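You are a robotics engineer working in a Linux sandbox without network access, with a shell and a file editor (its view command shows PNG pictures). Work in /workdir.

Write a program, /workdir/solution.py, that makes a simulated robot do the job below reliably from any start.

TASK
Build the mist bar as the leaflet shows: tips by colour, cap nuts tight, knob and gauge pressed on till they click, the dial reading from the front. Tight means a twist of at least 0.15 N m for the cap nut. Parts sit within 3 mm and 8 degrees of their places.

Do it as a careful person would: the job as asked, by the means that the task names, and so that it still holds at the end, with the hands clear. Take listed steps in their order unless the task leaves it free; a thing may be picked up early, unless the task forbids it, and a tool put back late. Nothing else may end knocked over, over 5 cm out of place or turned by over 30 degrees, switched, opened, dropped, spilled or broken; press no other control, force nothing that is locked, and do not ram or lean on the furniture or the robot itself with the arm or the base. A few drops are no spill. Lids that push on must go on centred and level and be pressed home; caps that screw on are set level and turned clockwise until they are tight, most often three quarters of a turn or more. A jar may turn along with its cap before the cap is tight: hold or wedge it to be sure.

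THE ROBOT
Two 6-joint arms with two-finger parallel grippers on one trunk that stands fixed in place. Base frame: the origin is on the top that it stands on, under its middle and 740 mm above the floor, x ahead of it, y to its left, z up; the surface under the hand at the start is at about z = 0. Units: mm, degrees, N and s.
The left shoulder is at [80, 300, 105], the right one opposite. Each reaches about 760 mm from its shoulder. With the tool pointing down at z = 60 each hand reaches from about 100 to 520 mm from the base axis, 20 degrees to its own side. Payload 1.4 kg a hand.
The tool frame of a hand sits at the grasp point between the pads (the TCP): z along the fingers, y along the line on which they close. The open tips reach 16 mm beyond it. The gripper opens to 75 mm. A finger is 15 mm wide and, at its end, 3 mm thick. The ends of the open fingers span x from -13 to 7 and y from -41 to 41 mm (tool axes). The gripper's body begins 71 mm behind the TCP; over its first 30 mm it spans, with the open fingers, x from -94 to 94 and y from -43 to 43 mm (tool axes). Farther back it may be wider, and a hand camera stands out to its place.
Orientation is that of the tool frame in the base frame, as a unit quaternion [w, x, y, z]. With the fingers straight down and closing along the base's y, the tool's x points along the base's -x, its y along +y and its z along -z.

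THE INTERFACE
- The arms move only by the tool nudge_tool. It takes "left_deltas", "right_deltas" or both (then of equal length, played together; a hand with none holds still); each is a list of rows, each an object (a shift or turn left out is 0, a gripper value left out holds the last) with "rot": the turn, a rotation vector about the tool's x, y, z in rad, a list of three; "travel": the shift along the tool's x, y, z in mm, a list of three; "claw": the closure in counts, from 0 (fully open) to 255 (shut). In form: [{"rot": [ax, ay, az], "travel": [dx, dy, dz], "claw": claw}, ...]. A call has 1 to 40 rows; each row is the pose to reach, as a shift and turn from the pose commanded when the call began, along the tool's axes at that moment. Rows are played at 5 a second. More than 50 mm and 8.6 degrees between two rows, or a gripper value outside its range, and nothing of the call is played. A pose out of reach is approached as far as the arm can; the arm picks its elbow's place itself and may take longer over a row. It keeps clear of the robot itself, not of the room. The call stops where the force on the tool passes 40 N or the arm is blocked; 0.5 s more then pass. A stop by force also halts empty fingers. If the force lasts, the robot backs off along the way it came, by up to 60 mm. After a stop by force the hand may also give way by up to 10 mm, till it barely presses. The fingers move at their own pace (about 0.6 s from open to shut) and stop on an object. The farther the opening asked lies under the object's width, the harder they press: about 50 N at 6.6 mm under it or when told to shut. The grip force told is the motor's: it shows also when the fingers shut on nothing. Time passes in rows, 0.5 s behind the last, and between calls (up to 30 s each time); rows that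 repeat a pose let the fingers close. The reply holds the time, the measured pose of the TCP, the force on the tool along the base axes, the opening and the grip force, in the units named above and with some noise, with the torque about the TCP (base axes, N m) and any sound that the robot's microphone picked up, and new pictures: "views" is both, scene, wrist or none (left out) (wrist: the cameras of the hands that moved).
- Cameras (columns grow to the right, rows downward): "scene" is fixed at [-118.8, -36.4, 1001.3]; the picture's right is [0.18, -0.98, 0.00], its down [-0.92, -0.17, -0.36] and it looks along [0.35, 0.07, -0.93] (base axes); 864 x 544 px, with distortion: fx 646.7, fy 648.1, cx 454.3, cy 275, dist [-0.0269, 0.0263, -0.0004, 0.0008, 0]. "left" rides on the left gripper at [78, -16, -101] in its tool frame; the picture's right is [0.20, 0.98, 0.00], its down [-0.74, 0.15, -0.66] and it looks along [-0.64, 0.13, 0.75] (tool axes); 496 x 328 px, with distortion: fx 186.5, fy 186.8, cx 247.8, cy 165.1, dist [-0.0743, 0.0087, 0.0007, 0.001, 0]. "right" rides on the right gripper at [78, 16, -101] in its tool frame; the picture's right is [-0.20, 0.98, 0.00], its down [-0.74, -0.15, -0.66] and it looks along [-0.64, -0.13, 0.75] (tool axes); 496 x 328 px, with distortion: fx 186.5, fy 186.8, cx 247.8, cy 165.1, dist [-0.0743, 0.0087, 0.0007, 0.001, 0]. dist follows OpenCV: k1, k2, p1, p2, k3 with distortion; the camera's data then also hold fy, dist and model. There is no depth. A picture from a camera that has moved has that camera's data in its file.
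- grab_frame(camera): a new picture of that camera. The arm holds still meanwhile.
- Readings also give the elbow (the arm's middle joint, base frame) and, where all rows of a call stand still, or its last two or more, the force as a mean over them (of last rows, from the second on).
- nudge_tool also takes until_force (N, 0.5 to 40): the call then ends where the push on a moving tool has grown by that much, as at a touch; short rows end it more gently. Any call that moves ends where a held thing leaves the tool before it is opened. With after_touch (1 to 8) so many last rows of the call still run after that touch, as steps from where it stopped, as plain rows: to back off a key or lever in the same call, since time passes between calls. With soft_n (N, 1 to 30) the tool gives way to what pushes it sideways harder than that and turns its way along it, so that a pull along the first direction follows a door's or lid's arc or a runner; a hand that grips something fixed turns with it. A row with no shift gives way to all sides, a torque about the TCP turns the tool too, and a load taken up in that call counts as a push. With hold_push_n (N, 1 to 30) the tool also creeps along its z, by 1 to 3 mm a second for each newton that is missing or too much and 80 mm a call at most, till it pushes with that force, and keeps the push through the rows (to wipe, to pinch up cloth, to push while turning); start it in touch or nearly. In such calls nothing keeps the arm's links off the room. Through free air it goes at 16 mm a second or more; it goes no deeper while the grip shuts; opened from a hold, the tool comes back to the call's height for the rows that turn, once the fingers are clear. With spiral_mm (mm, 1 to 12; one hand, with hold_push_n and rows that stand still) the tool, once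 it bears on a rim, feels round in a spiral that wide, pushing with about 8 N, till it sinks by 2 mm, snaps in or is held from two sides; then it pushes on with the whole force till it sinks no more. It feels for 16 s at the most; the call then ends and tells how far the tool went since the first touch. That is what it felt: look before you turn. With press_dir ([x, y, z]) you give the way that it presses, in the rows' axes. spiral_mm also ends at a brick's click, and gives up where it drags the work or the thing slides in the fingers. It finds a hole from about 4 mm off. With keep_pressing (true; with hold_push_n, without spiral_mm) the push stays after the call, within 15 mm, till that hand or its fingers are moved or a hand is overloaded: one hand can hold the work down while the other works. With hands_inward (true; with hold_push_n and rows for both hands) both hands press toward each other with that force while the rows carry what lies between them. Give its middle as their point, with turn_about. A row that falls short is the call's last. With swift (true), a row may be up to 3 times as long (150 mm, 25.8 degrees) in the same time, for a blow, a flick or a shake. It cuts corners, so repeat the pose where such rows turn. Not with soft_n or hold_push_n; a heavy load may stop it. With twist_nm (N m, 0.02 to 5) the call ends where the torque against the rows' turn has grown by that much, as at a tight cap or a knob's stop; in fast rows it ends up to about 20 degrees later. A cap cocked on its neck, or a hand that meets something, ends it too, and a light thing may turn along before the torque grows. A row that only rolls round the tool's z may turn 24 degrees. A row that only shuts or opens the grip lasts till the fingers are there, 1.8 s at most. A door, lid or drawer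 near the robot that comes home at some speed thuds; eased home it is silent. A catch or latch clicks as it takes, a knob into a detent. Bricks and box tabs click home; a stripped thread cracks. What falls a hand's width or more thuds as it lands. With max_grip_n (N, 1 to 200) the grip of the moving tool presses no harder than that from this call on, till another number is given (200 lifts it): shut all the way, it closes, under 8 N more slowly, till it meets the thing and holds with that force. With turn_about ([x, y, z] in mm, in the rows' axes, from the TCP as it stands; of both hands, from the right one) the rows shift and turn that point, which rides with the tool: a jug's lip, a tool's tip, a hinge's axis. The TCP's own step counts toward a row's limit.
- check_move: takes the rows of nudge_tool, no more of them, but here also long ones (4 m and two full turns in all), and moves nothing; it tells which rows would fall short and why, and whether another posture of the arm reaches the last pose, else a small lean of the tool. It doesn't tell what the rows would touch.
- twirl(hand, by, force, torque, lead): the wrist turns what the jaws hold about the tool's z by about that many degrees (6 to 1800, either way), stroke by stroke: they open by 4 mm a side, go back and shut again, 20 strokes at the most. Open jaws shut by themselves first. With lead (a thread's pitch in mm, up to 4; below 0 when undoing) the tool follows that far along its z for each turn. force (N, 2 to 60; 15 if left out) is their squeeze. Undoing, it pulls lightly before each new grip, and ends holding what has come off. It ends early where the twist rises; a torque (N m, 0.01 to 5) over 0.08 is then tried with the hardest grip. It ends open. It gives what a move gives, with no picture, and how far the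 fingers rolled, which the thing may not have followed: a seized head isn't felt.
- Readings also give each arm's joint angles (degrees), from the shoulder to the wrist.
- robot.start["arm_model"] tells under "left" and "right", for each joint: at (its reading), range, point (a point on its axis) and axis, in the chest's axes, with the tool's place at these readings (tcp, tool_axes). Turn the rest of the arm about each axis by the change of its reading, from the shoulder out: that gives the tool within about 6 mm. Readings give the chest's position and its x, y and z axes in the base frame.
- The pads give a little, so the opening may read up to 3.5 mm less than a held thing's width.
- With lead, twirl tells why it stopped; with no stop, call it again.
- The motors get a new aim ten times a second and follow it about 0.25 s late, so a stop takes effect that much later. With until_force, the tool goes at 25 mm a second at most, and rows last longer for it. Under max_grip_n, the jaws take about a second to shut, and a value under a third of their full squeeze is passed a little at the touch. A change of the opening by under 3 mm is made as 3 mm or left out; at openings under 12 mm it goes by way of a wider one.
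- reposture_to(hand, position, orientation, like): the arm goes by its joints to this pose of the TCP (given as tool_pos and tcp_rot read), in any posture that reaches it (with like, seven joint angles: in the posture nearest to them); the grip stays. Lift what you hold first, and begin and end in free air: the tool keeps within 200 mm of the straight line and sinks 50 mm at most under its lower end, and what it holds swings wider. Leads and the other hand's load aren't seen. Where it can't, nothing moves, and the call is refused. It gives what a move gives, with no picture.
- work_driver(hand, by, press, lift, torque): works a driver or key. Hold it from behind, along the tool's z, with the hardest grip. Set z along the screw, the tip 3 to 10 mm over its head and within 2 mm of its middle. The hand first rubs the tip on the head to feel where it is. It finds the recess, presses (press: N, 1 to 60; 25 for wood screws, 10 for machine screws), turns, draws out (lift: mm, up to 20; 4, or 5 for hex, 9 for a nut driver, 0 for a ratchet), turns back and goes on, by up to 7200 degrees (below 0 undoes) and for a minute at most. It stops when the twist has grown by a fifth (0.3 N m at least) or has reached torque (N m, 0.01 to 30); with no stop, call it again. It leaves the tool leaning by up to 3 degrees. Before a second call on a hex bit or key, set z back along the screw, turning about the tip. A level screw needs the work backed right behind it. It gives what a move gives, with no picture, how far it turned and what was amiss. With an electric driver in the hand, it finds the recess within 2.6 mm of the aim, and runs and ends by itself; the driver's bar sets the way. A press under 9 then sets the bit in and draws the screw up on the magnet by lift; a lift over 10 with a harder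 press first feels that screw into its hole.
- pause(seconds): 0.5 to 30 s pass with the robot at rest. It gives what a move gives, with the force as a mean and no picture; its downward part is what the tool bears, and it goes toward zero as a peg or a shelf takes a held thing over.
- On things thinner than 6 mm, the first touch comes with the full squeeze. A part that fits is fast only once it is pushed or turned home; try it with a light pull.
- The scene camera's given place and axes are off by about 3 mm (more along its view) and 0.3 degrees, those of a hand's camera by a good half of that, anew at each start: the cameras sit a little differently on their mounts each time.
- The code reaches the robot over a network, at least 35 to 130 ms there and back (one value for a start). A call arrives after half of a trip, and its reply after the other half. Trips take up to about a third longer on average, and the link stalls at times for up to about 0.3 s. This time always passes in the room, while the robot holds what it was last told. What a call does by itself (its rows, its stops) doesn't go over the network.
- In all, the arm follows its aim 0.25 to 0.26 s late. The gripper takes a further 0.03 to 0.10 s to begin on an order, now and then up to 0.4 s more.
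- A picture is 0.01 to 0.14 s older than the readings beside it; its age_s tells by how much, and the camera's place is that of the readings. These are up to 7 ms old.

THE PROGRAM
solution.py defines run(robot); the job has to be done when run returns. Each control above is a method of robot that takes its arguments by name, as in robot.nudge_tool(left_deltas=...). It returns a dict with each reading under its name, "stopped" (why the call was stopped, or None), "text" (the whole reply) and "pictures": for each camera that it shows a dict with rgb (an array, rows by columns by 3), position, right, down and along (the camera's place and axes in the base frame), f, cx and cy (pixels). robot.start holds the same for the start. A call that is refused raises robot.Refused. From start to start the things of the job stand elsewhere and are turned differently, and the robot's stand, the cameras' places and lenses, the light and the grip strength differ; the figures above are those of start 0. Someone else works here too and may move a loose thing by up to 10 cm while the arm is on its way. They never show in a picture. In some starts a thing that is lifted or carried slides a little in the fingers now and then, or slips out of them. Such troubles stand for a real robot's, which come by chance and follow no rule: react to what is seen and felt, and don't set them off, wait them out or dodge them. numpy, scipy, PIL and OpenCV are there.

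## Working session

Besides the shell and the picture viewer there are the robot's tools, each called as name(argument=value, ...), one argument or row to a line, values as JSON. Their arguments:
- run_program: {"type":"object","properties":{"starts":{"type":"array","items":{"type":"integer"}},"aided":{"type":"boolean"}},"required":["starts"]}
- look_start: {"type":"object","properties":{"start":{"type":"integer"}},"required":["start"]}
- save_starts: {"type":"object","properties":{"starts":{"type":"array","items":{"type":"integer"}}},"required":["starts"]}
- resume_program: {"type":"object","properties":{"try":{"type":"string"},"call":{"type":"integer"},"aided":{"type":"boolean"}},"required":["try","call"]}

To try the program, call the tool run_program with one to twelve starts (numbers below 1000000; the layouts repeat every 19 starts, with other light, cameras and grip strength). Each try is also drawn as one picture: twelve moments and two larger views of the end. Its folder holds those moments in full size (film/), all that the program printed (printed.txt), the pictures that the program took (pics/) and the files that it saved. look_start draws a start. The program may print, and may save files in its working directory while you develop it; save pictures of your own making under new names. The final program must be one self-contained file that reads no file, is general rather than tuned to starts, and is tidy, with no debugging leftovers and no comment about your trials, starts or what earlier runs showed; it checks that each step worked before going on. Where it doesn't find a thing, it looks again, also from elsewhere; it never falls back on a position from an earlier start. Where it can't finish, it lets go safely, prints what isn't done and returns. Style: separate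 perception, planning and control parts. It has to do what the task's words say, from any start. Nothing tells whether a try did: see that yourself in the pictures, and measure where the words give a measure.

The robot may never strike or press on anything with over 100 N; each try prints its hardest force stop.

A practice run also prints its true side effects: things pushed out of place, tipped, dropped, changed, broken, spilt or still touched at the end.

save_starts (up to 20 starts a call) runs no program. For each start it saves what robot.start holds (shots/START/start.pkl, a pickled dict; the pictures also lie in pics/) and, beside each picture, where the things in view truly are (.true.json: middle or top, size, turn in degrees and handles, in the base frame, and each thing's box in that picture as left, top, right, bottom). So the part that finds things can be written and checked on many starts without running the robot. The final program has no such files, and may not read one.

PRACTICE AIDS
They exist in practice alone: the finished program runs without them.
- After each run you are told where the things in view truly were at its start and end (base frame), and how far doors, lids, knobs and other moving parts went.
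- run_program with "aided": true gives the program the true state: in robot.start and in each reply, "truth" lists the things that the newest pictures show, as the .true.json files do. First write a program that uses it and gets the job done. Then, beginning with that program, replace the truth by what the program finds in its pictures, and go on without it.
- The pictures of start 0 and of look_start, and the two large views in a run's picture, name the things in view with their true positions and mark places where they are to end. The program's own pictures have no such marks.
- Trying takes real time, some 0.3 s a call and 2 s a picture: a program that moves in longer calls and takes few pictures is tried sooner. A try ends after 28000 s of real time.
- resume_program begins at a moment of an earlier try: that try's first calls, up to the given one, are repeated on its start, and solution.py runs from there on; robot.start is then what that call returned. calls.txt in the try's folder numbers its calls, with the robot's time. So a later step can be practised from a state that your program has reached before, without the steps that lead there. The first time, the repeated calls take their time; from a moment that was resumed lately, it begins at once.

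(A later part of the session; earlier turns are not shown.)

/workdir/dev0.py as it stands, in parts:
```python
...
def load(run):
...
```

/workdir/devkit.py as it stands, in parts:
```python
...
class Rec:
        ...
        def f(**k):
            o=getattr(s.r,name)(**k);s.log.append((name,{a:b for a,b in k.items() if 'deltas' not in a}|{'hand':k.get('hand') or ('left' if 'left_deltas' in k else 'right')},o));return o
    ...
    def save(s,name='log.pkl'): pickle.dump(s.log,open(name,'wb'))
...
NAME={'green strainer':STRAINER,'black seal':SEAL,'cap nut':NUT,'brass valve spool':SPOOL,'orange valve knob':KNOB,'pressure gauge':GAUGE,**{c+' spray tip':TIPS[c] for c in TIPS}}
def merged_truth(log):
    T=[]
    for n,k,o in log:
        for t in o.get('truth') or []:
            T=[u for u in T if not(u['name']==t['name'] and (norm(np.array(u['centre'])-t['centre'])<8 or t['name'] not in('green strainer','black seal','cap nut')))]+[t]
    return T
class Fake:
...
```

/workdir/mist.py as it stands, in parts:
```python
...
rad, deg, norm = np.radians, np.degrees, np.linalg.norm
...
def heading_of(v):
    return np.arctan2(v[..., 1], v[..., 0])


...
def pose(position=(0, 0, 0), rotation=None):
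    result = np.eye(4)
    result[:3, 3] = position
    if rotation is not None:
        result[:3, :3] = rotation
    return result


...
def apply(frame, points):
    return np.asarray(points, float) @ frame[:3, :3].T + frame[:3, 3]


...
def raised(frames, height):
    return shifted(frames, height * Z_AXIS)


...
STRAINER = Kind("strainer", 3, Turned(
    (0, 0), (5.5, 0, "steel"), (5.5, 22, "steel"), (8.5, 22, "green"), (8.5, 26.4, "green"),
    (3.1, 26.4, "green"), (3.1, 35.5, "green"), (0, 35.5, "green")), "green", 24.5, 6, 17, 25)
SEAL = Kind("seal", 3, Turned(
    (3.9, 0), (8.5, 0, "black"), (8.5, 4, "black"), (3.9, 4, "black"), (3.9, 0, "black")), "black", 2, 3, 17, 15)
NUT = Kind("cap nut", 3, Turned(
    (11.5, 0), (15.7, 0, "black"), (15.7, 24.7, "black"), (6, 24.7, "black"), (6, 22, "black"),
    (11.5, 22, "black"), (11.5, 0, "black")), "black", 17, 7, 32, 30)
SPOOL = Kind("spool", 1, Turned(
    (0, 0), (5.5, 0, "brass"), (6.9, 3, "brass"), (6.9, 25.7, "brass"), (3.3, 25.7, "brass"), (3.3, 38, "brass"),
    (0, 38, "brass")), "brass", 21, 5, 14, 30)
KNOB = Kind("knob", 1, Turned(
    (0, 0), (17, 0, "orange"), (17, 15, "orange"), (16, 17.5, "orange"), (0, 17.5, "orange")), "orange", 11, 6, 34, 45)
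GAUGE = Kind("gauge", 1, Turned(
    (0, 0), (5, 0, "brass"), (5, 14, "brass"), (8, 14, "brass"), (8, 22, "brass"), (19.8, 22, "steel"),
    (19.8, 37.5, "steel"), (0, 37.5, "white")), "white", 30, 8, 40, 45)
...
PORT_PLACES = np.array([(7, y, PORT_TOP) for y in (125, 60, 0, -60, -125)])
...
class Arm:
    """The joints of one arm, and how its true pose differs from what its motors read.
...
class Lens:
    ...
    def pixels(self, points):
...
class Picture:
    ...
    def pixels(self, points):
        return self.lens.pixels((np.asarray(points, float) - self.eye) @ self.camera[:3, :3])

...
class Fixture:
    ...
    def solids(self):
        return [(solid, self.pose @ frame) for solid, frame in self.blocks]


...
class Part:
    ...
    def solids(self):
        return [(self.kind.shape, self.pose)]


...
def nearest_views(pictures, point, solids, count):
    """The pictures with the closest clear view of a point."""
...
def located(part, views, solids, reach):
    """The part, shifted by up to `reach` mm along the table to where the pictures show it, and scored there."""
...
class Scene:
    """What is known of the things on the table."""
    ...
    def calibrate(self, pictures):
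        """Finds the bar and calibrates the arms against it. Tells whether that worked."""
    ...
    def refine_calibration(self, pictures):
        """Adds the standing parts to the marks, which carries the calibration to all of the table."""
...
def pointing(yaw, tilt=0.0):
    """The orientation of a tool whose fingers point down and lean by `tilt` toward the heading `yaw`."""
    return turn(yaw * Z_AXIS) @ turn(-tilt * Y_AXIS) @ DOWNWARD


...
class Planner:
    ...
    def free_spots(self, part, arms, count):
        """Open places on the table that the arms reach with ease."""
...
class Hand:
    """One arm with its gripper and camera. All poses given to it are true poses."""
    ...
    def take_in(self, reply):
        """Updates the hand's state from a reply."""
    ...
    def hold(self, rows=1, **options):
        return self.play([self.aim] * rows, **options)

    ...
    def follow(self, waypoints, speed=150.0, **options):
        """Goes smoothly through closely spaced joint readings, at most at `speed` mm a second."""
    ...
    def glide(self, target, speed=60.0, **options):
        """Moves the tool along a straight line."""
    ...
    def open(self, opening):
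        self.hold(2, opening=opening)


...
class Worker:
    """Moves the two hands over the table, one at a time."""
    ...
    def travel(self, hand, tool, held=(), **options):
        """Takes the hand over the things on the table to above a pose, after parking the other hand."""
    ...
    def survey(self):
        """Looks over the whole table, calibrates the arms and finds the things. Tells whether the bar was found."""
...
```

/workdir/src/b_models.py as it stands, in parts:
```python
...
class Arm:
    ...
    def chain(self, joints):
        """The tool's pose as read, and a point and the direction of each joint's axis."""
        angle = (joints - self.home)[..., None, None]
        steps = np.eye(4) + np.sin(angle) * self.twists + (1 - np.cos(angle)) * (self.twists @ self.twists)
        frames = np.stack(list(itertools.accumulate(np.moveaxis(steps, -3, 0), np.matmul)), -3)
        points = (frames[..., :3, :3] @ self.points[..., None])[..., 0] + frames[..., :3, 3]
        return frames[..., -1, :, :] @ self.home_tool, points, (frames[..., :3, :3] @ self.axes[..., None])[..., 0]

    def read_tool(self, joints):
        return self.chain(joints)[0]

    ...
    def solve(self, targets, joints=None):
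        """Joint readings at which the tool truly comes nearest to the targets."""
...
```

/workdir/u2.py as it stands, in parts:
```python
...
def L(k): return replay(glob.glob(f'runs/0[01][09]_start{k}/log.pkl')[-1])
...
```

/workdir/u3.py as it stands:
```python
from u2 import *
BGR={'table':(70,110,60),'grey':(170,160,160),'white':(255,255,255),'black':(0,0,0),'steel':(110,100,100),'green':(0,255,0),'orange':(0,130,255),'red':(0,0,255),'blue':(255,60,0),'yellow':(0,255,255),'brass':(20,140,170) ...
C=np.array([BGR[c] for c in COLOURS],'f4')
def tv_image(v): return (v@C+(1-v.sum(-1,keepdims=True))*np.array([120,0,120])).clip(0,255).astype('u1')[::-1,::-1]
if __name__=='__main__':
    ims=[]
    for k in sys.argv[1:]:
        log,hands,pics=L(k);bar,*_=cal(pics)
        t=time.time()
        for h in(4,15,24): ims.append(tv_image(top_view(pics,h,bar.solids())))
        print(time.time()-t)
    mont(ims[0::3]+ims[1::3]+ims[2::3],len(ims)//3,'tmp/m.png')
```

```bash
cd /workdir; cat src/g_control.py src/h_skills.py devkit.py build.sh mont.py
```

```text
# =============================================================================
# Control: moving one hand
# =============================================================================

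FULL_OPENING = 75.0
ROWS_PER_CALL = 20
JOINT_LAG = rad([0.12, 0.25, 0.22, 0.22, 0.2, 0.18])  # by which friction keeps each joint behind its aim


class Hand:
    """One arm with its gripper and camera. All poses given to it are true poses."""

    def __init__(self, robot, side):
        self.robot, self.side = robot, side
        start, view = robot.start, robot.start["pictures"][side]
        self.arm = Arm(start["arm_model"][side], pose(start["chest position"], squared_up(start["chest axes"])), None)
        self.arm.nominal_mount = inverse(self.arm.home_tool) @ self.read_camera(view)
        self.lens = Lens(view)
        self.take_in(start)
        self.aim = self.joints

    @staticmethod
    def read_camera(view):
        return pose(view["position"], squared_up([view["right"], view["down"], view["along"]]))

    def take_in(self, reply):
        """Updates the hand's state from a reply."""
        w, x, y, z = reply[self.side + "_tcp_rot"]
        reading = pose(reply[self.side + "_tool_pos"], Rotation.from_quat([x, y, z, w]).as_matrix())
        view = (reply.get("pictures") or {}).get(self.side)
        if view:
            reading[:3, :3] = (self.read_camera(view) @ inverse(self.arm.nominal_mount))[:3, :3]
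        joints = rad(reply[self.side + "_joint angles"])[self.arm.real]
        self.joints = self.arm.solve_read(reading, joints, (joints - 0.1, joints + 0.1), 3)
        self.opening = reply[self.side + "_width"]
        self.reply = reply
        self.picture = Picture(view["rgb"], self.lens, self.arm, self.joints, self.opening) if view else None

    @property
    def tool(self):
        return self.arm.tool(self.joints)

    def play(self, path, opening=None, look=False, **options):
        """Sends the aim along a path of joint readings, one row each. Tells whether all rows were played."""
        for first in range(0, len(path), ROWS_PER_CALL):
            piece = np.array(path[first:first + ROWS_PER_CALL])
            steps = inverse(self.arm.read_tool(self.aim)) @ self.arm.read_tool(piece)
            rows = [{"travel": step[:3, 3].tolist(), "rot": turn_vector(step[:3, :3]).tolist()} for step in steps]
            if opening is not None:
                for row in rows:
                    row["claw"] = int(round(255 * np.clip(1 - opening / FULL_OPENING, 0, 1)))
            views = "wrist" if look and first + ROWS_PER_CALL >= len(path) else "none"
            self.take_in(self.robot.nudge_tool(**{self.side + "_deltas": rows}, views=views, **options))
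            self.aim = piece[-1]
            if self.reply["stopped"] or "hold_push_n" in options:
                self.aim = self.joints
            if self.reply["stopped"]:
                return False
        return True

    def hold(self, rows=1, **options):
        return self.play([self.aim] * rows, **options)

    def look(self):
        """A picture from where the hand is now."""
        if self.picture is None:
            self.hold(look=True)
        return self.picture

    def follow(self, waypoints, speed=150.0, **options):
        """Goes smoothly through closely spaced joint readings, at most at `speed` mm a second."""
        waypoints = np.vstack([self.aim, waypoints])
        tools = self.arm.read_tool(waypoints)
        turns = Rotation.from_matrix(tools[1:, :3, :3] @ np.swapaxes(tools[:-1, :3, :3], 1, 2)).magnitude()
        rows = np.maximum(norm(np.diff(tools[:, :3, 3], axis=0), axis=1) / (0.2 * speed), turns / rad(7))
        progress = np.r_[0, np.cumsum(rows + 1e-9)]
        pace = np.minimum(1, 0.4 + 0.3 * np.arange(500))
        paces = next(paces for paces in (np.minimum(pace[:count], pace[:count][::-1]) for count in range(1, 500))
                     if paces.sum() >= progress[-1])
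        marks = np.cumsum(paces) / paces.sum() * progress[-1]
        path = np.stack([np.interp(marks, progress, joint) for joint in waypoints.T], -1)
        return self.play(list(path) + [path[-1]] * options.get("look", False), **options)

    def aim_for(self, joints):
        """The aim that should bring the joints to rest at these readings, given their friction."""
        way = joints - self.joints
        lag = self.aim - self.joints
        lag = np.sign(way) * np.clip(np.sign(way) * lag, 0.5 * JOINT_LAG, 3 * JOINT_LAG)
        lag = np.where(np.abs(way) > rad(0.7), np.sign(way) * JOINT_LAG, lag)
        aim = np.where(np.abs(way) > rad(0.04), joints + lag, self.aim)
        return aim.clip(*self.arm.limits)

    def glide(self, target, speed=60.0, **options):
        """Moves the tool along a straight line."""
        start = self.tool
        step = step_between(start, target)
        shares = np.linspace(0, 1, 2 + int(norm(step[:3]) / 8 + norm(step[3:]) / 0.1))[1:]
        path = self.arm.solve(np.array([moved(start, share * step) for share in shares]),
                              np.tile(self.joints, (len(shares), 1)))
        return self.follow(path + self.aim_for(path[-1]) - path[-1], speed, **options)

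    def settle(self, target, across=0.5, along=1.0, tries=5, **options):
        """Glides till the TCP is within `across` of the target sideways and `along` in height."""
        for _ in range(tries):
            miss = target[:3, 3] - self.tool[:3, 3]
            if norm(miss[:2]) < across and abs(miss[2]) < along:
                return True
            if not self.glide(target, **options):
                break
        return False

    def downward(self):
        """The way in which the aim must go for the tool to go straight down, in the axes of a call's rows."""
        lower = self.arm.solve(raised(self.tool, -5), self.joints)
        way = (self.arm.read_tool(lower) - self.arm.read_tool(self.joints))[:3, 3]
        return unit(way @ self.arm.read_tool(self.aim)[:3, :3]).tolist()

    def close(self, force):
        self.hold(2, opening=0, max_grip_n=force, look=True)

    def open(self, opening):
        self.hold(2, opening=opening)


# =============================================================================
# Control: looking around, taking parts and putting them in
# =============================================================================

# Where the left hand looks from, as x, y, z, yaw and tilt; the right hand mirrors them.
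INNER_VIEWS = [(260, 300, 135, 0, 0), (230, 120, 135, 0, 0), (200, 150, 135, -100, 0), (200, 0, 130, -90, 0),
               (260, -10, 125, 35, 8)]
OUTER_VIEWS = [(320, 0, 120, -30, 10), (340, 110, 130, 0, 0), (340, 190, 130, -85, -8), (330, 330, 135, 15, 0),
               (320, 480, 130, 10, 10), (240, 490, 135, 70, 0), (170, 420, 125, 100, 0)]
PARKED = 230, 360, 140, 20, 0


def view_pose(hand, x, y, z, yaw, tilt):
    side = np.sign(hand.arm.base[1])
    return pose((x, side * y, z), pointing(side * rad(yaw), rad(tilt)))


class Worker:
    """Moves the two hands over the table, one at a time."""

    def __init__(self, robot):
        self.hands = [Hand(robot, side) for side in ("left", "right")]
        self.scene = Scene([hand.arm for hand in self.hands])
        self.planner = Planner(self.scene, [hand.arm for hand in self.hands])
        self.busy = None

    def hand_of(self, arm):
        return next(hand for hand in self.hands if hand.arm is arm)

    def travel(self, hand, tool, held=(), **options):
        """Takes the hand over the things on the table to above a pose, after parking the other hand."""
        other = next(each for each in self.hands if each is not hand)
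        if self.busy is other:
            self.travel(other, view_pose(other, *PARKED))
        self.busy = hand
        if above(hand.tool, held)[2, 3] > hand.tool[2, 3] + 6:
            if not hand.glide(above(hand.tool, held), 100):
                return False
        solids = self.scene.solids() + arm_solids(other.arm, other.joints, other.opening)
        end = hand.arm.solve(above(tool, held))
        path = route(hand.arm, hand.joints, end, solids)
        return hand.follow(path + hand.aim_for(end) - end, 200, **options)

    def views(self, hand, tools, opening=0):
        """Pictures from those of some tool poses that have room."""
        pictures = []
        for tool in tools:
            reached = hand.arm.tool(hand.arm.solve(tool))
            if room_around(hand.arm, reached[None], (0,), self.scene.solids())[0] > 15:
                self.travel(hand, tool, opening=opening, look=True)
                pictures.append(hand.look())
        return pictures

    def survey(self):
        """Looks over the whole table, calibrates the arms and finds the things. Tells whether the bar was found."""
        scene, pictures = self.scene, [hand.look() for hand in self.hands]
        for hand in self.hands:
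            tools = [view_pose(hand, *view) for view in INNER_VIEWS]
            pictures += self.views(hand, tools[:1], 75) + self.views(hand, tools[1:2], 20) + self.views(hand, tools[2:])
        if scene.calibrate(pictures):
            scene.leaflet = find_leaflet(top_view(pictures, 3, scene.robot_solids + scene.bar.solids()))
        for hand, order in zip(self.hands[::-1], (1, -1)):
            tools = [view_pose(hand, *view) for view in OUTER_VIEWS[::order]]
            pictures += self.views(hand, [tool for tool in tools if scene.bar is None or scene.on_table(tool[:3, 3], 50)])
        if not scene.calibrate(pictures):
            return False
        scene.find_fixtures(pictures)
        scene.find_parts(pictures)
        scene.refine_calibration(pictures)
        return True
"""development only: recording wrapper, replay helpers, drawing"""
import pickle,os,time,glob
import numpy as np,cv2
import mist
from mist import *
from mont import mont
np.set_printoptions(precision=2,suppress=True,linewidth=190)
class Rec:
    def __init__(s,robot): s.r=robot;s.start=robot.start;s.log=[('start',{},robot.start)];s.Refused=robot.Refused
    def __getattr__(s,name):
        def f(**k):
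            o=getattr(s.r,name)(**k);s.log.append((name,{a:b for a,b in k.items() if 'deltas' not in a}|{'hand':k.get('hand') or ('left' if 'left_deltas' in k else 'right')},o));return o
        return f
    def save(s,name='log.pkl'): pickle.dump(s.log,open(name,'wb'))
    def truth(s): return merged_truth(s.log)
NAME={'green strainer':STRAINER,'black seal':SEAL,'cap nut':NUT,'brass valve spool':SPOOL,'orange valve knob':KNOB,'pressure gauge':GAUGE,**{c+' spray tip':TIPS[c] for c in TIPS}}
def merged_truth(log):
    T=[]
    for n,k,o in log:
        for t in o.get('truth') or []:
            T=[u for u in T if not(u['name']==t['name'] and (norm(np.array(u['centre'])-t['centre'])<8 or t['name'] not in('green strainer','black seal','cap nut')))]+[t]
    return T
class Fake:
    def __init__(s,start): s.start=start
def replay(path):
    log=pickle.load(open(path,'rb'));hands={h:Hand(Fake(log[0][2]),h) for h in('left','right')};pics=[]
    for h in hands.values(): h.picture.side=h.side;h.picture.call=0;pics.append(h.picture)
    for i,(n,k,o) in enumerate(log[1:],1):
        if 'left_tool_pos' in o:
            h=hands[k['hand']];h.take_in(o)
            if h.picture: h.picture.side=h.side;h.picture.call=i;pics.append(h.picture)
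    return log,hands,pics
def draw(p,items,s=3,around=None,size=40,flip=True):
    im=cv2.resize(np.clip(p.rgb[...,::-1]*(125/p.table_colour[1]),0,255).astype('u1'),None,fx=s,fy=s,interpolation=cv2.INTER_CUBIC)
    for solid,T in items:
        if not p.lens.shows(p.pixels(apply(T,solid.middle)),-30): continue
        for u in outline_of(p,solid,T,[]).pixels: cv2.circle(im,tuple(int(v) for v in np.round(((u+.5)*s-.5)*8)),4,(255,0,255),-1,cv2.LINE_AA,3)
    if around is not None:
        c=p.pixels(around).round().astype(int).clip(size,[495-size,327-size]);im=im[(c[1]-size)*s:(c[1]+size)*s,(c[0]-size)*s:(c[0]+size)*s]
    return im[::-1,::-1] if flip else im
def rim_fit(items):
    """items: (picture, shape, frame, others); prints dr,dz per rim"""
    from collections import defaultdict
    A=defaultdict(list)
    for p,sh,F,oth in items:
        o=outline_of(p,sh,F,oth)
        if len(o.pixels)<8: continue
        off,w=edge_offsets(p,o.pixels,o.normals,2.0)
        rr=norm(o.points[:,:2],axis=1);rad_=np.c_[unit(o.points[:,:2]),0*rr]
        jr=((p.pixels(apply(F,o.points+.01*rad_))-o.pixels)*o.normals).sum(1)/.01
        jz=((p.pixels(apply(F,o.points+.01*Z_AXIS))-o.pixels)*o.normals).sum(1)/.01
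        for i in range(len(rr)):
            m=np.flatnonzero((abs(sh.profile[:,0]-rr[i])<1e-3)&(abs(sh.profile[:,1]-o.points[i,2])<1e-3))
            if len(m): A['rim',*map(float,sh.profile[m[0]])].append((jr[i],jz[i],off[i],w[i]))
            else: A['side',float(round(rr[i])),0].append((jr[i],0,off[i],w[i]))
    for k,a in sorted(A.items()):
        a=np.array(a);x=np.zeros(2)
        for _ in range(10):
            w=a[:,3]/(1+((a[:,2]-a[:,:2]@x)/.5)**2);N=a[:,:2].T@(w[:,None]*a[:,:2])+.01*np.eye(2);x=np.linalg.solve(N,a[:,:2].T@(w*a[:,2]))
        if len(a)>20: print('   ',k,'n',len(a),'w%.2f'%a[:,3].mean(),'dr,dz',x)
def cached_scene(k):
    d=pickle.load(open(f'/workdir/tmp/scene{k}.pkl','rb'));hands={h:Hand(Fake(d['start']),h) for h in('left','right')}
    for s,h in hands.items(): h.arm.errors=d['errors'][s];h.arm.side=s
    sc=Scene([h.arm for h in hands.values()])
    sc.bar=Fixture([(b,pose()) for b in BAR_BLOCKS]+list(zip(PORT_SHAPES,map(pose,PORT_PLACES))),d['bar']);sc.leaflet=Fixture([(LEAFLET_BLOCK,pose())],d['leaf'])
    sc.boards=[Fixture(BOARD_BLOCKS+BOARD_LAYOUTS[i].pegs,p,BOARD_LAYOUTS[i]) for p,i in d['boards']];sc.loose=[Part(KINDS[i],p,1.5) for i,p in d['parts']];sc.bare_table=d['bare'];sc.patch_colours=TIP_COLOURS
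    return hands,sc
def yt(T):
    yaw=heading_of(np.cross(T[:3,1],Z_AXIS));z=T[:3,2]
    return '%d/%d'%(round(deg(yaw)),round(deg(np.arctan2(z[:2]@(np.cos(yaw),np.sin(yaw)),-z[2]))))
def truth_of(r,kind,near):
    T=[t for t in (r.log[-1][2].get('truth') or []) if NAME.get(t['name']) is kind]
    if not T: return None
    t=min(T,key=lambda t:norm(np.array(t['centre'])-near));return t
def tstr(r,kind,near):
    t=truth_of(r,kind,near)
    return 'T?' if t is None or norm(np.array(t['centre'])-near)>40 else 'T%s t%d z%s'%(np.round(np.array(t['centre'])-near,1).tolist(),t['tilt'],t['foot_top_z'])
#!/bin/bash
cd /workdir && cat src/[a-z]_*.py > mist.py
import sys,cv2,numpy as np,os
def mont(ims,cols,out,labels=None,rot=False,s=1):
    ims=[im.copy() for im in ims]
    if rot: ims=[np.ascontiguousarray(im[::-1,::-1]) for im in ims]
    if s!=1: ims=[cv2.resize(im,None,fx=s,fy=s,interpolation=cv2.INTER_CUBIC if s>1 else cv2.INTER_AREA) for im in ims]
    H=max(i.shape[0] for i in ims);W=max(i.shape[1] for i in ims)
    ims=[cv2.copyMakeBorder(i,0,H-i.shape[0],0,W-i.shape[1],cv2.BORDER_CONSTANT) for i in ims]
    if labels:
        for im,l in zip(ims,labels): cv2.putText(im,str(l),(3,14),0,.5,(0,255,255),1,cv2.LINE_AA)
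    while len(ims)%cols: ims.append(np.zeros_like(ims[0]))
    cv2.imwrite(out,np.vstack([np.hstack(ims[i:i+cols]) for i in range(0,len(ims),cols)]))
if __name__=='__main__':
    fs=sys.argv[3:]
    mont([cv2.imread(f) for f in fs],int(sys.argv[1]),'tmp/m.png',[os.path.basename(f)[:-4] for f in fs],s=float(sys.argv[2]))
```

```bash
cd /workdir; ls runs/012_start2 | head; sed -n 36,52p runs/012_start2/calls.txt | cut -c1-260; OMP_NUM_THREADS=1 python3 -c "
import pickle,numpy as np
np.set_printoptions(precision=1,suppress=True,linewidth=200)
log=pickle.load(open('runs/012_start2/log.pkl','rb'))
for i in range(27,60):
    n,k,o=log[i]
    print(i,{a:b for a,b in k.items() if a not in('views','press_dir','hand')},o['time_s'],o['left_tool_pos'],o['left_force'],o['stopped'])
print(log[40][2]['text'][:1500])
"
```

```text
calls.txt
errors.pkl
film
film.png
log.pkl
pics
printed.txt
shots.png
solution.py
36 113.6 s nudge_tool
37 115.3 s nudge_tool
38 116.5 s nudge_tool
39 117.5 s nudge_tool
40 136.5 s nudge_tool
41 137.6 s nudge_tool
42 139.4 s nudge_tool
43 141.3 s nudge_tool
44 144.3 s nudge_tool
45 145.9 s nudge_tool
46 147.5 s nudge_tool
47 149.1 s nudge_tool
48 150.9 s nudge_tool
49 152.5 s nudge_tool
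50 154.3 s nudge_tool
51 156.1 s nudge_tool
52 157.9 s nudge_tool
27 {} 98.4 [222.9, 455.1, 101.2] [0.9, 1.0, 1.1] None
28 {} 100.0 [219.1, 455.0, 55.3] [-0.6, -0.8, 1.1] None
29 {} 101.6 [219.6, 455.0, 33.2] [0.5, 0.4, 0.5] None
30 {} 102.6 [219.5, 453.7, 31.5] [-0.6, 0.6, -0.4] None
31 {} 103.6 [221.0, 455.5, 34.2] [0.9, 0.1, -1.5] None
32 {} 104.6 [221.0, 455.4, 34.6] [-0.3, 0.8, -0.1] None
33 {'max_grip_n': 25} 106.9 [220.7, 454.5, 34.4] [-0.2, 0.4, 0.2] None
34 {} 108.8 [220.2, 454.7, 64.3] [-0.8, 0.4, -2.5] None
35 {} 110.4 [220.0, 454.3, 122.5] [-0.6, -2.6, -4.1] None
36 {} 113.6 [323.3, 93.3, 123.5] [2.8, -0.3, 0.2] None
37 {} 115.3 [321.7, 90.8, 90.5] [0.4, 1.2, 0.2] None
38 {} 116.5 [321.8, 90.9, 86.0] [-0.1, -1.0, 0.0] None
39 {} 117.5 [322.8, 90.5, 86.5] [-0.6, 0.4, -0.8] None
40 {'hold_push_n': 5, 'spiral_mm': 4} 136.5 [323.7, 90.7, 64.3] [1.4, -0.2, 9.6] None
41 {} 137.6 [322.6, 89.0, 64.7] [2.3, -1.2, 9.8] None
42 {} 139.4 [327.1, 85.9, 76.2] [-2.0, 2.4, -1.0] None
43 {} 141.3 [332.3, 82.9, 93.5] [-1.7, 1.5, -1.1] None
44 {} 144.3 [401.8, 177.9, 87.5] [-0.5, -0.1, -0.9] None
45 {} 145.9 [402.3, 177.6, 40.7] [1.9, -1.2, 0.9] None
46 {} 147.5 [402.5, 177.8, 20.7] [1.1, -2.0, 0.0] None
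47 {} 149.1 [403.4, 178.7, 18.1] [1.9, -1.6, 0.4] None
48 {} 150.9 [403.5, 179.2, 19.0] [1.7, -0.1, 0.6] None
49 {} 152.5 [403.4, 178.7, 18.2] [0.8, -0.5, -0.9] None
50 {} 154.3 [403.5, 178.8, 18.5] [-0.5, 1.3, -0.4] None
51 {} 156.1 [403.5, 178.2, 18.0] [1.5, 0.1, 0.0] None
52 {} 157.9 [403.1, 178.5, 18.1] [0.6, -0.1, -0.5] None
53 {} 159.7 [403.3, 177.2, 18.3] [1.4, 0.1, 1.8] None
54 {} 161.5 [403.9, 178.6, 19.3] [3.0, -1.2, 0.1] None
55 {} 163.1 [403.5, 179.1, 18.1] [2.7, -1.7, 1.0] None
56 {'max_grip_n': 25} 165.3 [401.9, 179.7, 19.3] [0.3, -0.1, 0.0] None
57 {} 167.2 [408.7, 178.0, 30.1] [-0.2, -0.4, -0.9] None
58 {} 169.0 [414.8, 175.3, 88.7] [3.1, -0.1, 0.8] None
59 {} 172.2 [327.8, 22.9, 88.8] [-4.5, 5.5, -1.9] None
time_s: 136.5
left_tool_pos: [323.7, 90.7, 64.3]
left_tcp_rot: [0.032, 0.269, 0.962, -0.03]
left_force: [1.4, -0.2, 9.6]
left_mean force: [-0.18, 0.57, 7.22]
left_ft_torque: [0.16, 0.14, -0.09]
left_width: 16.1
left_grip_force: 26.1
left_joint angles: [36.7, 20.4, 0.0, 93.7, 61.2, 88.1, 5.5]
left_elbow: [150.2, 233.1, 351.9]
right_tool_pos: [231.8, -360.4, 140.8]
right_tcp_rot: [0.007, 0.171, 0.985, 0.001]
right_force: [-0.4, 0.2, -0.5]
right_mean force: [-0.3, -0.05, -0.27]
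right_ft_torque: [-0.01, -0.01, -0.04]
right_width: 0.0
right_grip_force: 40.8
right_joint angles: [-19.6, -10.7, 0.0, 110.5, 79.3, 89.8, 0.1]
right_elbow: [33.1, -290.2, 363.9]
left joints allow a turn about the tool's z of: [130.0, -110.0]
the left tool went since the first touch: [0.2, 0.3, 0.0]
chest position: [0.2, -0.1, 104.8]
chest axes: [[1.0, 0.0, 0.0001], [0.0, 1.0, 0.0], [-0.0001, 0.0, 1.0]]
```

```bash
cd /workdir
cat >> devkit.py <<'E'

AIMS=[]
def log_aims():
    old=Hand.play
    def play(s,path,*a,**k):
        before=s.joints.copy();ok=old(s,path,*a,**k);r=s.reply
        AIMS.append(dict(side=s.side,before=before,aim=np.array(path[-1]),q=s.joints.copy(),F=r[s.side+'_force'],M=r.get(s.side+'_mean force'),T=r[s.side+'_ft_torque'],ok=ok,k=list(k),t=r['time_s'],n=len(path)))
        return ok
    Hand.play=play
E
cat > solution.py <<'E'
import sys
sys.path.insert(0,'/workdir')
from devkit import *
def run(robot):
    r=Rec(robot);log_aims();rng=np.random.default_rng(0)
    try:
        w=Worker(r);w.survey();sc=w.scene
        for hand in w.hands:
            part=Part(SEAL,pose((300,hand.arm.base[1],0)))
            spot=w.planner.free_spots(part,[hand.arm],1)[0];print(spot)
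            tool=pose(spot+(0,0,25),pointing(heading_of(spot-hand.arm.base),0))
            w.travel(hand,tool,opening=0);hand.glide(tool);hand.hold(4)
            for i in range(14):
                hand.play([hand.arm.solve(tool)+rad(rng.uniform(-1,1,6))*(.5,.5,.5,1,1,1)]*5)
            for d in(12,18,24,30):
                hand.glide(raised(tool,0),20) if d==12 else 0
                base=hand.arm.solve(raised(tool,-d));hand.follow([base],20);hand.hold(4)
                for i in range(4): hand.play([base+rad(rng.uniform(-1,1,6))*(.6,.3,.3,1,1,2)]*5)
            hand.follow([hand.arm.solve(raised(tool,60))],40);hand.hold(4)
            T=hand.arm.read_tool(hand.arm.solve(raised(tool,66)));x,y,z,ww=Rotation.from_matrix(T[:3,:3]).as_quat();t0=hand.reply['time_s']
            hand.take_in(r.reposture_to(hand=hand.side,position=T[:3,3].tolist(),orientation=[ww,x,y,z],like=hand.reply[hand.side+'_joint angles']))
            hand.aim=hand.arm.solve(raised(tool,66));print('repost',hand.reply['time_s']-t0,deg(hand.aim-hand.joints));hand.hold(4)
            for i in range(4):
                hand.play([hand.arm.solve(raised(tool,60))+rad(rng.uniform(-1,1,6))*(1.5,1,1,2,2,2)]*5);print(deg(hand.aim-hand.joints))
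    finally:
        r.save();pickle.dump(AIMS,open('aims.pkl','wb'))
E
```

```text
(no output)
```

run_program(
  starts=[2],
  aided=true,
)

```text
start 2: the program ran to its end; ended at 257 s after 128 calls; force stops 0; side effects: none; picture: runs/013_start2/film.png
truly, at the start (base frame, mm): green strainer middle [224.0, 445.0, 18.0], turned 172.0 degrees; black seal middle [171.0, 293.0, 14.0], turned -86.0 degrees; red spray tip middle [201.0, -269.0, 13.0], turned -65.0 degrees; green strainer middle [281.0, 72.0, 18.0], turned 92.0 degrees; black seal middle [175.0, 238.0, 14.0], turned -86.0 degrees; green strainer middle [399.0, 184.0, 18.0], turned -116.0 degrees; black seal middle [179.0, 183.0, 14.0], turned -86.0 degrees; brass valve spool middle [262.0, 33.0, 19.0], turned -176.0 degrees; cap nut middle [222.0, 103.0, 13.0], turned 81.0 degrees; cap nut middle [193.0, 44.0, 13.0], turned -98.0 degrees; cap nut middle [183.0, -43.0, 13.0], turned -111.0 degrees; orange valve knob middle [402.0, 328.0, 9.0], turned 136.0 degrees; pressure gauge middle [249.0, -231.0, 23.0], turned -65.0 degrees; leaflet middle [511.0, -76.0, 133.0], turned -99.0 degrees; tip board middle [207.0, -206.0, 7.0], turned -65.0 degrees; strainer board middle [201.0, 240.0, 9.0], turned -86.0 degrees
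truly, at the end (base frame, mm): green strainer middle [224.0, 445.0, 18.0], turned 172.0 degrees; black seal middle [171.0, 293.0, 14.0], turned -86.0 degrees; red spray tip middle [201.0, -269.0, 13.0], turned -65.0 degrees; green strainer middle [281.0, 72.0, 18.0], turned 92.0 degrees; black seal middle [175.0, 238.0, 14.0], turned -86.0 degrees; green strainer middle [399.0, 184.0, 18.0], turned -116.0 degrees; black seal middle [179.0, 183.0, 14.0], turned -86.0 degrees; blue spray tip middle [178.0, -219.0, 13.0], turned -65.0 degrees; brass valve spool middle [262.0, 33.0, 19.0], turned -176.0 degrees; cap nut middle [222.0, 103.0, 13.0], turned 81.0 degrees; cap nut middle [193.0, 44.0, 13.0], turned -98.0 degrees; cap nut middle [183.0, -43.0, 13.0], turned -111.0 degrees; orange valve knob middle [402.0, 328.0, 9.0], turned 136.0 degrees; pressure gauge middle [249.0, -231.0, 23.0], turned -65.0 degrees; tip board middle [207.0, -206.0, 7.0], turned -65.0 degrees; strainer board middle [201.0, 240.0, 9.0], turned -86.0 degrees
[320. 368.   0.]
repost 0.8000000000000114 [ 0.03 -0.42 -0.21  0.27 -0.18 -0.02]
[ 0.27 -0.31  0.2  -0.16  0.33 -0.13]
[-0.05  0.4   0.19 -0.28 -0.1   0.41]
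[ 0.08 -0.35 -0.01 -0.11 -0.29  0.43]
[ 0.18  0.2  -0.08 -0.48  0.28 -0.25]
[ 304. -336.    0.]
repost 0.799999999999983 [-0.07 -0.15 -0.45  0.51  0.1  -0.03]
[ 0.17  0.08  0.18 -0.1   0.24  0.23]
[0.21 0.05 0.08 0.46 0.21 0.01]
[-0.12 -0.62 -0.07 -0.49 -0.28  0.11]
[-0.51 -0.21 -0.36  0.69 -0.07 -0.35]
```

```bash
cd /workdir; cat > v1.py <<'E'
from devkit import *
import sys
d=sys.argv[1]
A=pickle.load(open(d+'/aims.pkl','rb'));log=pickle.load(open(d+'/log.pkl','rb'))
for side in('left','right'):
    arm=Hand(Fake(log[0][2]),side).arm;X=[];Y=[];Q=[];YM=[]
    for a in A:
        if a['side']!=side or not a['ok']: continue
        T,p,ax=arm.chain(a['q']);J=np.c_[np.cross(ax,T[:3,3]-p)/1000,ax]
        X.append(deg(a['aim']-a['q']));Y.append(-J@np.r_[a['F'],a['T']]);YM.append(-J@np.r_[a['M'],a['T']] if a['M'] is not None else np.full(6,np.nan))
    X,Y,YM=map(np.array,(X,Y,YM));m=np.isfinite(YM[:,0])
    print(side,len(X),m.sum())
    for j in range(6):
        for nm,y in(('F',Y),('M',YM)):
            c=np.polyfit(X[m,j],y[m,j],1);res=y[m,j]-np.polyval(c,X[m,j])
            print('  j',j+1,nm,'K Nm/deg %.3f b %.3f'%tuple(c),'res deg %.3f'%(res.std()/abs(c[0])),'range',X[m,j].min().round(2),X[m,j].max().round(2),end=' |')
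        print()
    if side=='left':
        for x,y in list(zip(X[m],YM[m]))[8:34]: print(x,y)
E
OMP_NUM_THREADS=1 python3 v1.py runs/013_start2
```

```text
left 64 42
  j 1 F K Nm/deg 0.531 b -0.060 res deg 0.271 range -0.28 0.39 |  j 1 M K Nm/deg 0.736 b -0.032 res deg 0.129 range -0.28 0.39 |
  j 2 F K Nm/deg 1.179 b 0.110 res deg 0.287 range -0.44 2.98 |  j 2 M K Nm/deg 1.192 b 0.061 res deg 0.240 range -0.44 2.98 |
  j 3 F K Nm/deg 1.403 b 0.144 res deg 0.272 range -0.38 2.01 |  j 3 M K Nm/deg 1.412 b 0.135 res deg 0.317 range -0.38 2.01 |
  j 4 F K Nm/deg 0.162 b 0.023 res deg 1.170 range -4.53 0.51 |  j 4 M K Nm/deg 0.177 b 0.068 res deg 1.420 range -4.53 0.51 |
  j 5 F K Nm/deg 0.117 b 0.012 res deg 0.784 range -0.63 1.02 |  j 5 M K Nm/deg 0.095 b -0.011 res deg 0.838 range -0.63 1.02 |
  j 6 F K Nm/deg 0.096 b -0.010 res deg 0.381 range -0.79 0.85 |  j 6 M K Nm/deg 0.104 b -0.003 res deg 0.327 range -0.79 0.85 |
[-0.02  0.2   0.12 -0.25 -0.05 -0.08] [-0.01  0.08  0.18  0.06 -0.01  0.02]
[ 0.01 -0.3  -0.02  0.05 -0.23  0.1 ] [ 0.07 -0.31 -0.43 -0.09 -0.06  0.02]
[-0.07  0.14  0.3  -0.54  0.28 -0.13] [-0.16  0.22  0.25  0.04  0.14 -0.03]
[ 0.11 -0.36 -0.04  0.35 -0.08 -0.01] [ 0.04 -0.14  0.2   0.37  0.01 -0.02]
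[-0.01 -0.26 -0.34 -0.03 -0.08  0.23] [-0.04 -0.24 -0.22  0.04  0.07  0.01]
[-0.09  0.24 -0.14 -0.4   0.38  0.18] [-0.1  -0.06 -0.45 -0.37  0.09  0.  ]
[0.   0.19 0.07 0.16 0.12 0.29] [ 0.02  0.28  0.63  0.34 -0.02  0.05]
[ 0.18 -0.3   0.2  -0.07  0.08 -0.11] [ 0.16  0.09  0.29  0.18 -0.09  0.04]
[ 0.1   0.51  0.03 -0.23  0.05  0.02] [-0.1   0.39  0.4   0.04  0.02 -0.03]
[ 0.05  0.67  0.13  0.51 -0.63  0.65] [-0.04  0.59  0.85  0.26 -0.07  0.09]
[ 0.16  0.6  -0.09  0.2   0.19  0.16] [ 0.11  0.23  0.16 -0.03 -0.04  0.08]
[-0.13  0.74  0.33  0.23  0.24 -0.39] [-0.3   0.88  1.3   0.4   0.18 -0.08]
[ 0.34  0.6   0.05 -0.37 -0.14  0.71] [ 0.3   0.14 -0.53 -0.56 -0.15  0.08]
[ 0.11  1.1   0.69 -1.47  0.03 -0.55] [-0.03  1.66  1.5  -0.13  0.03 -0.09]
[-0.09  1.2   0.84 -2.46  1.02 -0.54] [-0.33  1.89  1.87 -0.01  0.28 -0.12]
[ 0.17  1.25  0.75 -2.11  0.92 -0.45] [ 0.07  1.57  1.08 -0.43  0.04 -0.05]
[-0.11  1.22  0.77 -1.15 -0.13  0.1 ] [-0.06  1.54  1.59  0.05  0.02 -0.03]
[ 0.23  1.15  0.34 -1.74  0.14  0.25] [ 0.15  1.04  0.87 -0.18 -0.04  0.06]
[ 0.07  1.87  1.22 -2.56  0.09  0.11] [-0.08  2.61  2.32 -0.24  0.01 -0.  ]
[ 0.2   1.94  1.06 -2.69  0.48  0.38] [ 0.14  2.05  1.19 -0.72 -0.04  0.06]
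[-0.04  1.8   1.25 -2.39  0.2  -0.79] [ 0.16  2.48  2.43 -0.05 -0.09  0.01]
[-0.16  1.98  1.06 -2.05 -0.49  0.52] [-0.08  2.4   2.02 -0.37 -0.06  0.05]
[-0.28  1.98  0.82 -2.17 -0.36  0.1 ] [-0.26  2.4   2.28 -0.09  0.1  -0.03]
[ 0.05  2.67  1.71 -3.7  -0.03 -0.72] [-0.01  3.4   2.55 -0.69  0.05 -0.07]
[ 0.39  2.48  1.93 -4.53 -0.12 -0.27] [ 0.23  3.21  2.51 -0.61 -0.09 -0.04]
[ 0.05  2.98  1.83 -3.97 -0.36  0.85] [ 0.1   3.57  2.72 -0.69 -0.08  0.09]
right 61 41
  j 1 F K Nm/deg 0.489 b 0.055 res deg 0.338 range -0.51 0.31 |  j 1 M K Nm/deg 0.515 b 0.003 res deg 0.296 range -0.51 0.31 |
  j 2 F K Nm/deg 1.255 b 0.167 res deg 0.220 range -0.62 2.67 |  j 2 M K Nm/deg 1.253 b 0.156 res deg 0.198 range -0.62 2.67 |
  j 3 F K Nm/deg 1.363 b -0.026 res deg 0.292 range -0.5 2.13 |  j 3 M K Nm/deg 1.346 b -0.004 res deg 0.300 range -0.5 2.13 |
  j 4 F K Nm/deg 0.149 b 0.046 res deg 1.109 range -4.54 0.69 |  j 4 M K Nm/deg 0.160 b 0.081 res deg 1.329 range -4.54 0.69 |
  j 5 F K Nm/deg 0.126 b -0.040 res deg 0.824 range -0.84 1.3 |  j 5 M K Nm/deg 0.181 b -0.007 res deg 0.502 range -0.84 1.3 |
  j 6 F K Nm/deg 0.088 b 0.011 res deg 0.432 range -0.64 0.78 |  j 6 M K Nm/deg 0.095 b 0.001 res deg 0.386 range -0.64 0.78 |
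```

```bash
cd /workdir; cat u2.py | head -20; cat u6.py
```

```text
from devkit import *
import sys
def L(k): return replay(glob.glob(f'runs/0[01][09]_start{k}/log.pkl')[-1])
def cal(pics):
    fm=[m for p in pics if p.opening>10 for m in finger_marks(p)]
    bar,cols,marks=find_bar(pics)
    n=[sum(m.picture.side==s for m in marks)//3 for s in('left','right')]
    adjust(fm+marks,6)
    for reach in(8,3):
        for p in pics: p.place()
        pm=[m for p in pics for m in port_marks(p,bar,reach)]
        adjust(fm+pm)
    for p in pics: p.place()
    r=np.array([m.pixel-m.picture.pixels(apply(bar.pose,m.point)) for m in pm])
    return bar,cols,n,[sum(m.picture.side==s for m in pm) for s in('left','right')],np.sqrt((r**2).mean())
if __name__=='__main__':
  E=[]
  for k in range(19):
    log,hands,pics=L(k)
    bar,cols,n,m,r=cal(pics)
from u3 import *
def scene_of(k):
    log,hands,pics=L(k)
    sc=Scene([h.arm for h in hands.values()]);sc.calibrate(pics);sc.find_fixtures(pics);sc.find_parts(pics);sc.refine_calibration(pics)
    return log,hands,pics,sc
if __name__=='__main__':
  for k in map(int,sys.argv[1:]):
    t0=time.time();log,hands,pics,sc=scene_of(k);T=merged_truth(log);out=[];E=[]
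    for kd in KINDS:
        if sc.missing(kd): out.append('MISSING '+kd.name)
    for f in sc.loose:
        tr=[t for t in T if NAME.get(t['name']) is f.kind]
        t=min(tr,key=lambda t:norm(f.middle-t['centre']));e=f.middle-t['centre'];E.append(e)
        lean=deg(np.arccos(f.axis[2].clip(-1,1)))
        if norm(e+(1,0,0))>2.2 or f.score<1.15 or lean>5 or t['tilt']: out.append('%s %.2f (%.1f %.1f %.1f)'%(f.kind.name,f.score,*e)+(' L%.0f/%d'%(lean,t['tilt']) if lean>5 or t['tilt'] else ''))
    print(k,'%.0fs'%(time.time()-t0),np.mean(E,0),np.std(E,0),' | '.join(out),flush=True)
    pickle.dump(dict(errors={s:h.arm.errors for s,h in hands.items()},bar=sc.bar.pose,leaf=sc.leaflet.pose,boards=[(b.pose,BOARD_LAYOUTS.index(b.layout)) for b in sc.boards],parts=[(KINDS.index(p.kind),p.pose) for p in sc.loose],bare=sc.bare_table,start={a:b for a,b in log[0][2].items()}),open(f'tmp/scene{k}.pkl','wb'))
```

```bash
cd /workdir; cat > v2.py <<'E'
from u2 import *
import mist
for top in map(float,sys.argv[1:]):
    PORT_PLACES[:,2]=top;E=[];C=0;RR=[];N=0
    for k in (1,2,3,5,8,9,12,15):
        log,hands,pics=L(k);sc=Scene([h.arm for h in hands.values()]);sc.calibrate(pics)
        T=[t for t in merged_truth(log) if NAME.get(t['name']) in(STRAINER,NUT,KNOB,SPOOL,GAUGE) and not t['tilt']]
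        ps=[Part(NAME[t['name']],pose((*t['centre'][:2],t['foot_top_z'][0])),1.5) for t in T];sc.loose=ps
        for i,p in enumerate(ps):
            s=sc.solids(without=p);n=located(p,nearest_views(pics,p.middle,s,5),s,5);p.pose=n.pose;p.score=n.score
        sc.refine_calibration(pics)
        E+=[p.middle-t['centre'] for p,t in zip(ps,T)]
        r=[(m.pixel-m.picture.pixels(apply(m.thing.pose,m.point))) for m in sc.marks if isinstance(m.thing,Part)];RR+=list(norm(r,axis=1))
        C+=sum(((h.arm.errors/Arm.ERROR_SPREAD)**2).sum() for h in hands.values())+sum(((p.play/Arm.PLAY)**2).sum() for p in pics)
        N+=np.mean([h.arm.errors[8] for h in hands.values()])/8
    print(top,'mean',np.mean(E,0),'sd',np.std(E,0),'median res %.3f'%np.median(RR),'prior cost %.0f'%C,'zshift %.2f'%N,flush=True)
E
(OMP_NUM_THREADS=1 python3 v2.py 45 46 47 & OMP_NUM_THREADS=1 python3 v2.py 48 49 50; wait)
```

```text
48.0 mean [-1.27 -0.29 -0.36] sd [0.8  0.93 0.22] median res 0.214 prior cost 842 zshift -0.17
45.0 mean [-2.    0.15 -0.36] sd [0.98 0.96 0.22] median res 0.227 prior cost 645 zshift -1.98
49.0 mean [-1.11 -0.34 -0.36] sd [0.99 1.12 0.22] median res 0.326 prior cost 928 zshift 0.56
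46.0 mean [-1.76  0.05 -0.36] sd [0.83 0.89 0.22] median res 0.205 prior cost 653 zshift -1.44
50.0 mean [-0.99 -0.44 -0.36] sd [1.2  1.4  0.22] median res 0.514 prior cost 885 zshift 1.45
47.0 mean [-1.48 -0.1  -0.36] sd [0.75 0.86 0.22] median res 0.186 prior cost 729 zshift -0.81
```

```bash
cd /workdir; cat > v3.py <<'E'
from devkit import *
import sys
A=pickle.load(open(sys.argv[1]+'/aims.pkl','rb'))
for side in('left','right'):
  for nm,lo,hi in(('small',.3,2),('big',2,999)):
    out=[]
    for j in range(6):
        v=[np.sign(a['q'][j]-a['before'][j])*deg(a['aim'][j]-a['q'][j]) for a in A if a['side']==side and lo<abs(deg(a['q'][j]-a['before'][j]))<hi and abs(a['F'][2])<4 and abs(deg(a['aim']-a['q'])).max()<.9]
        out.append('%.2f+-%.2f(%d)'%(np.mean(v),np.std(v),len(v)) if v else '-')
    print(side,nm,*out)
E
python3 v3.py runs/013_start2
```

```text
left small 0.14+-0.10(12) 0.26+-0.16(8) 0.08+-0.13(10) 0.13+-0.32(16) 0.15+-0.13(12) 0.24+-0.19(18)
left big 0.24+-0.18(13) 0.24+-0.17(15) 0.24+-0.31(16) 0.29+-0.20(12) 0.24+-0.09(9) 0.28+-0.15(13)
right small 0.16+-0.17(11) 0.08+-0.27(8) 0.08+-0.28(13) 0.29+-0.24(19) 0.13+-0.17(16) 0.10+-0.14(14)
right big 0.23+-0.19(12) 0.19+-0.20(14) 0.17+-0.21(14) 0.36+-0.16(11) 0.23+-0.12(6) 0.20+-0.21(13)
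```

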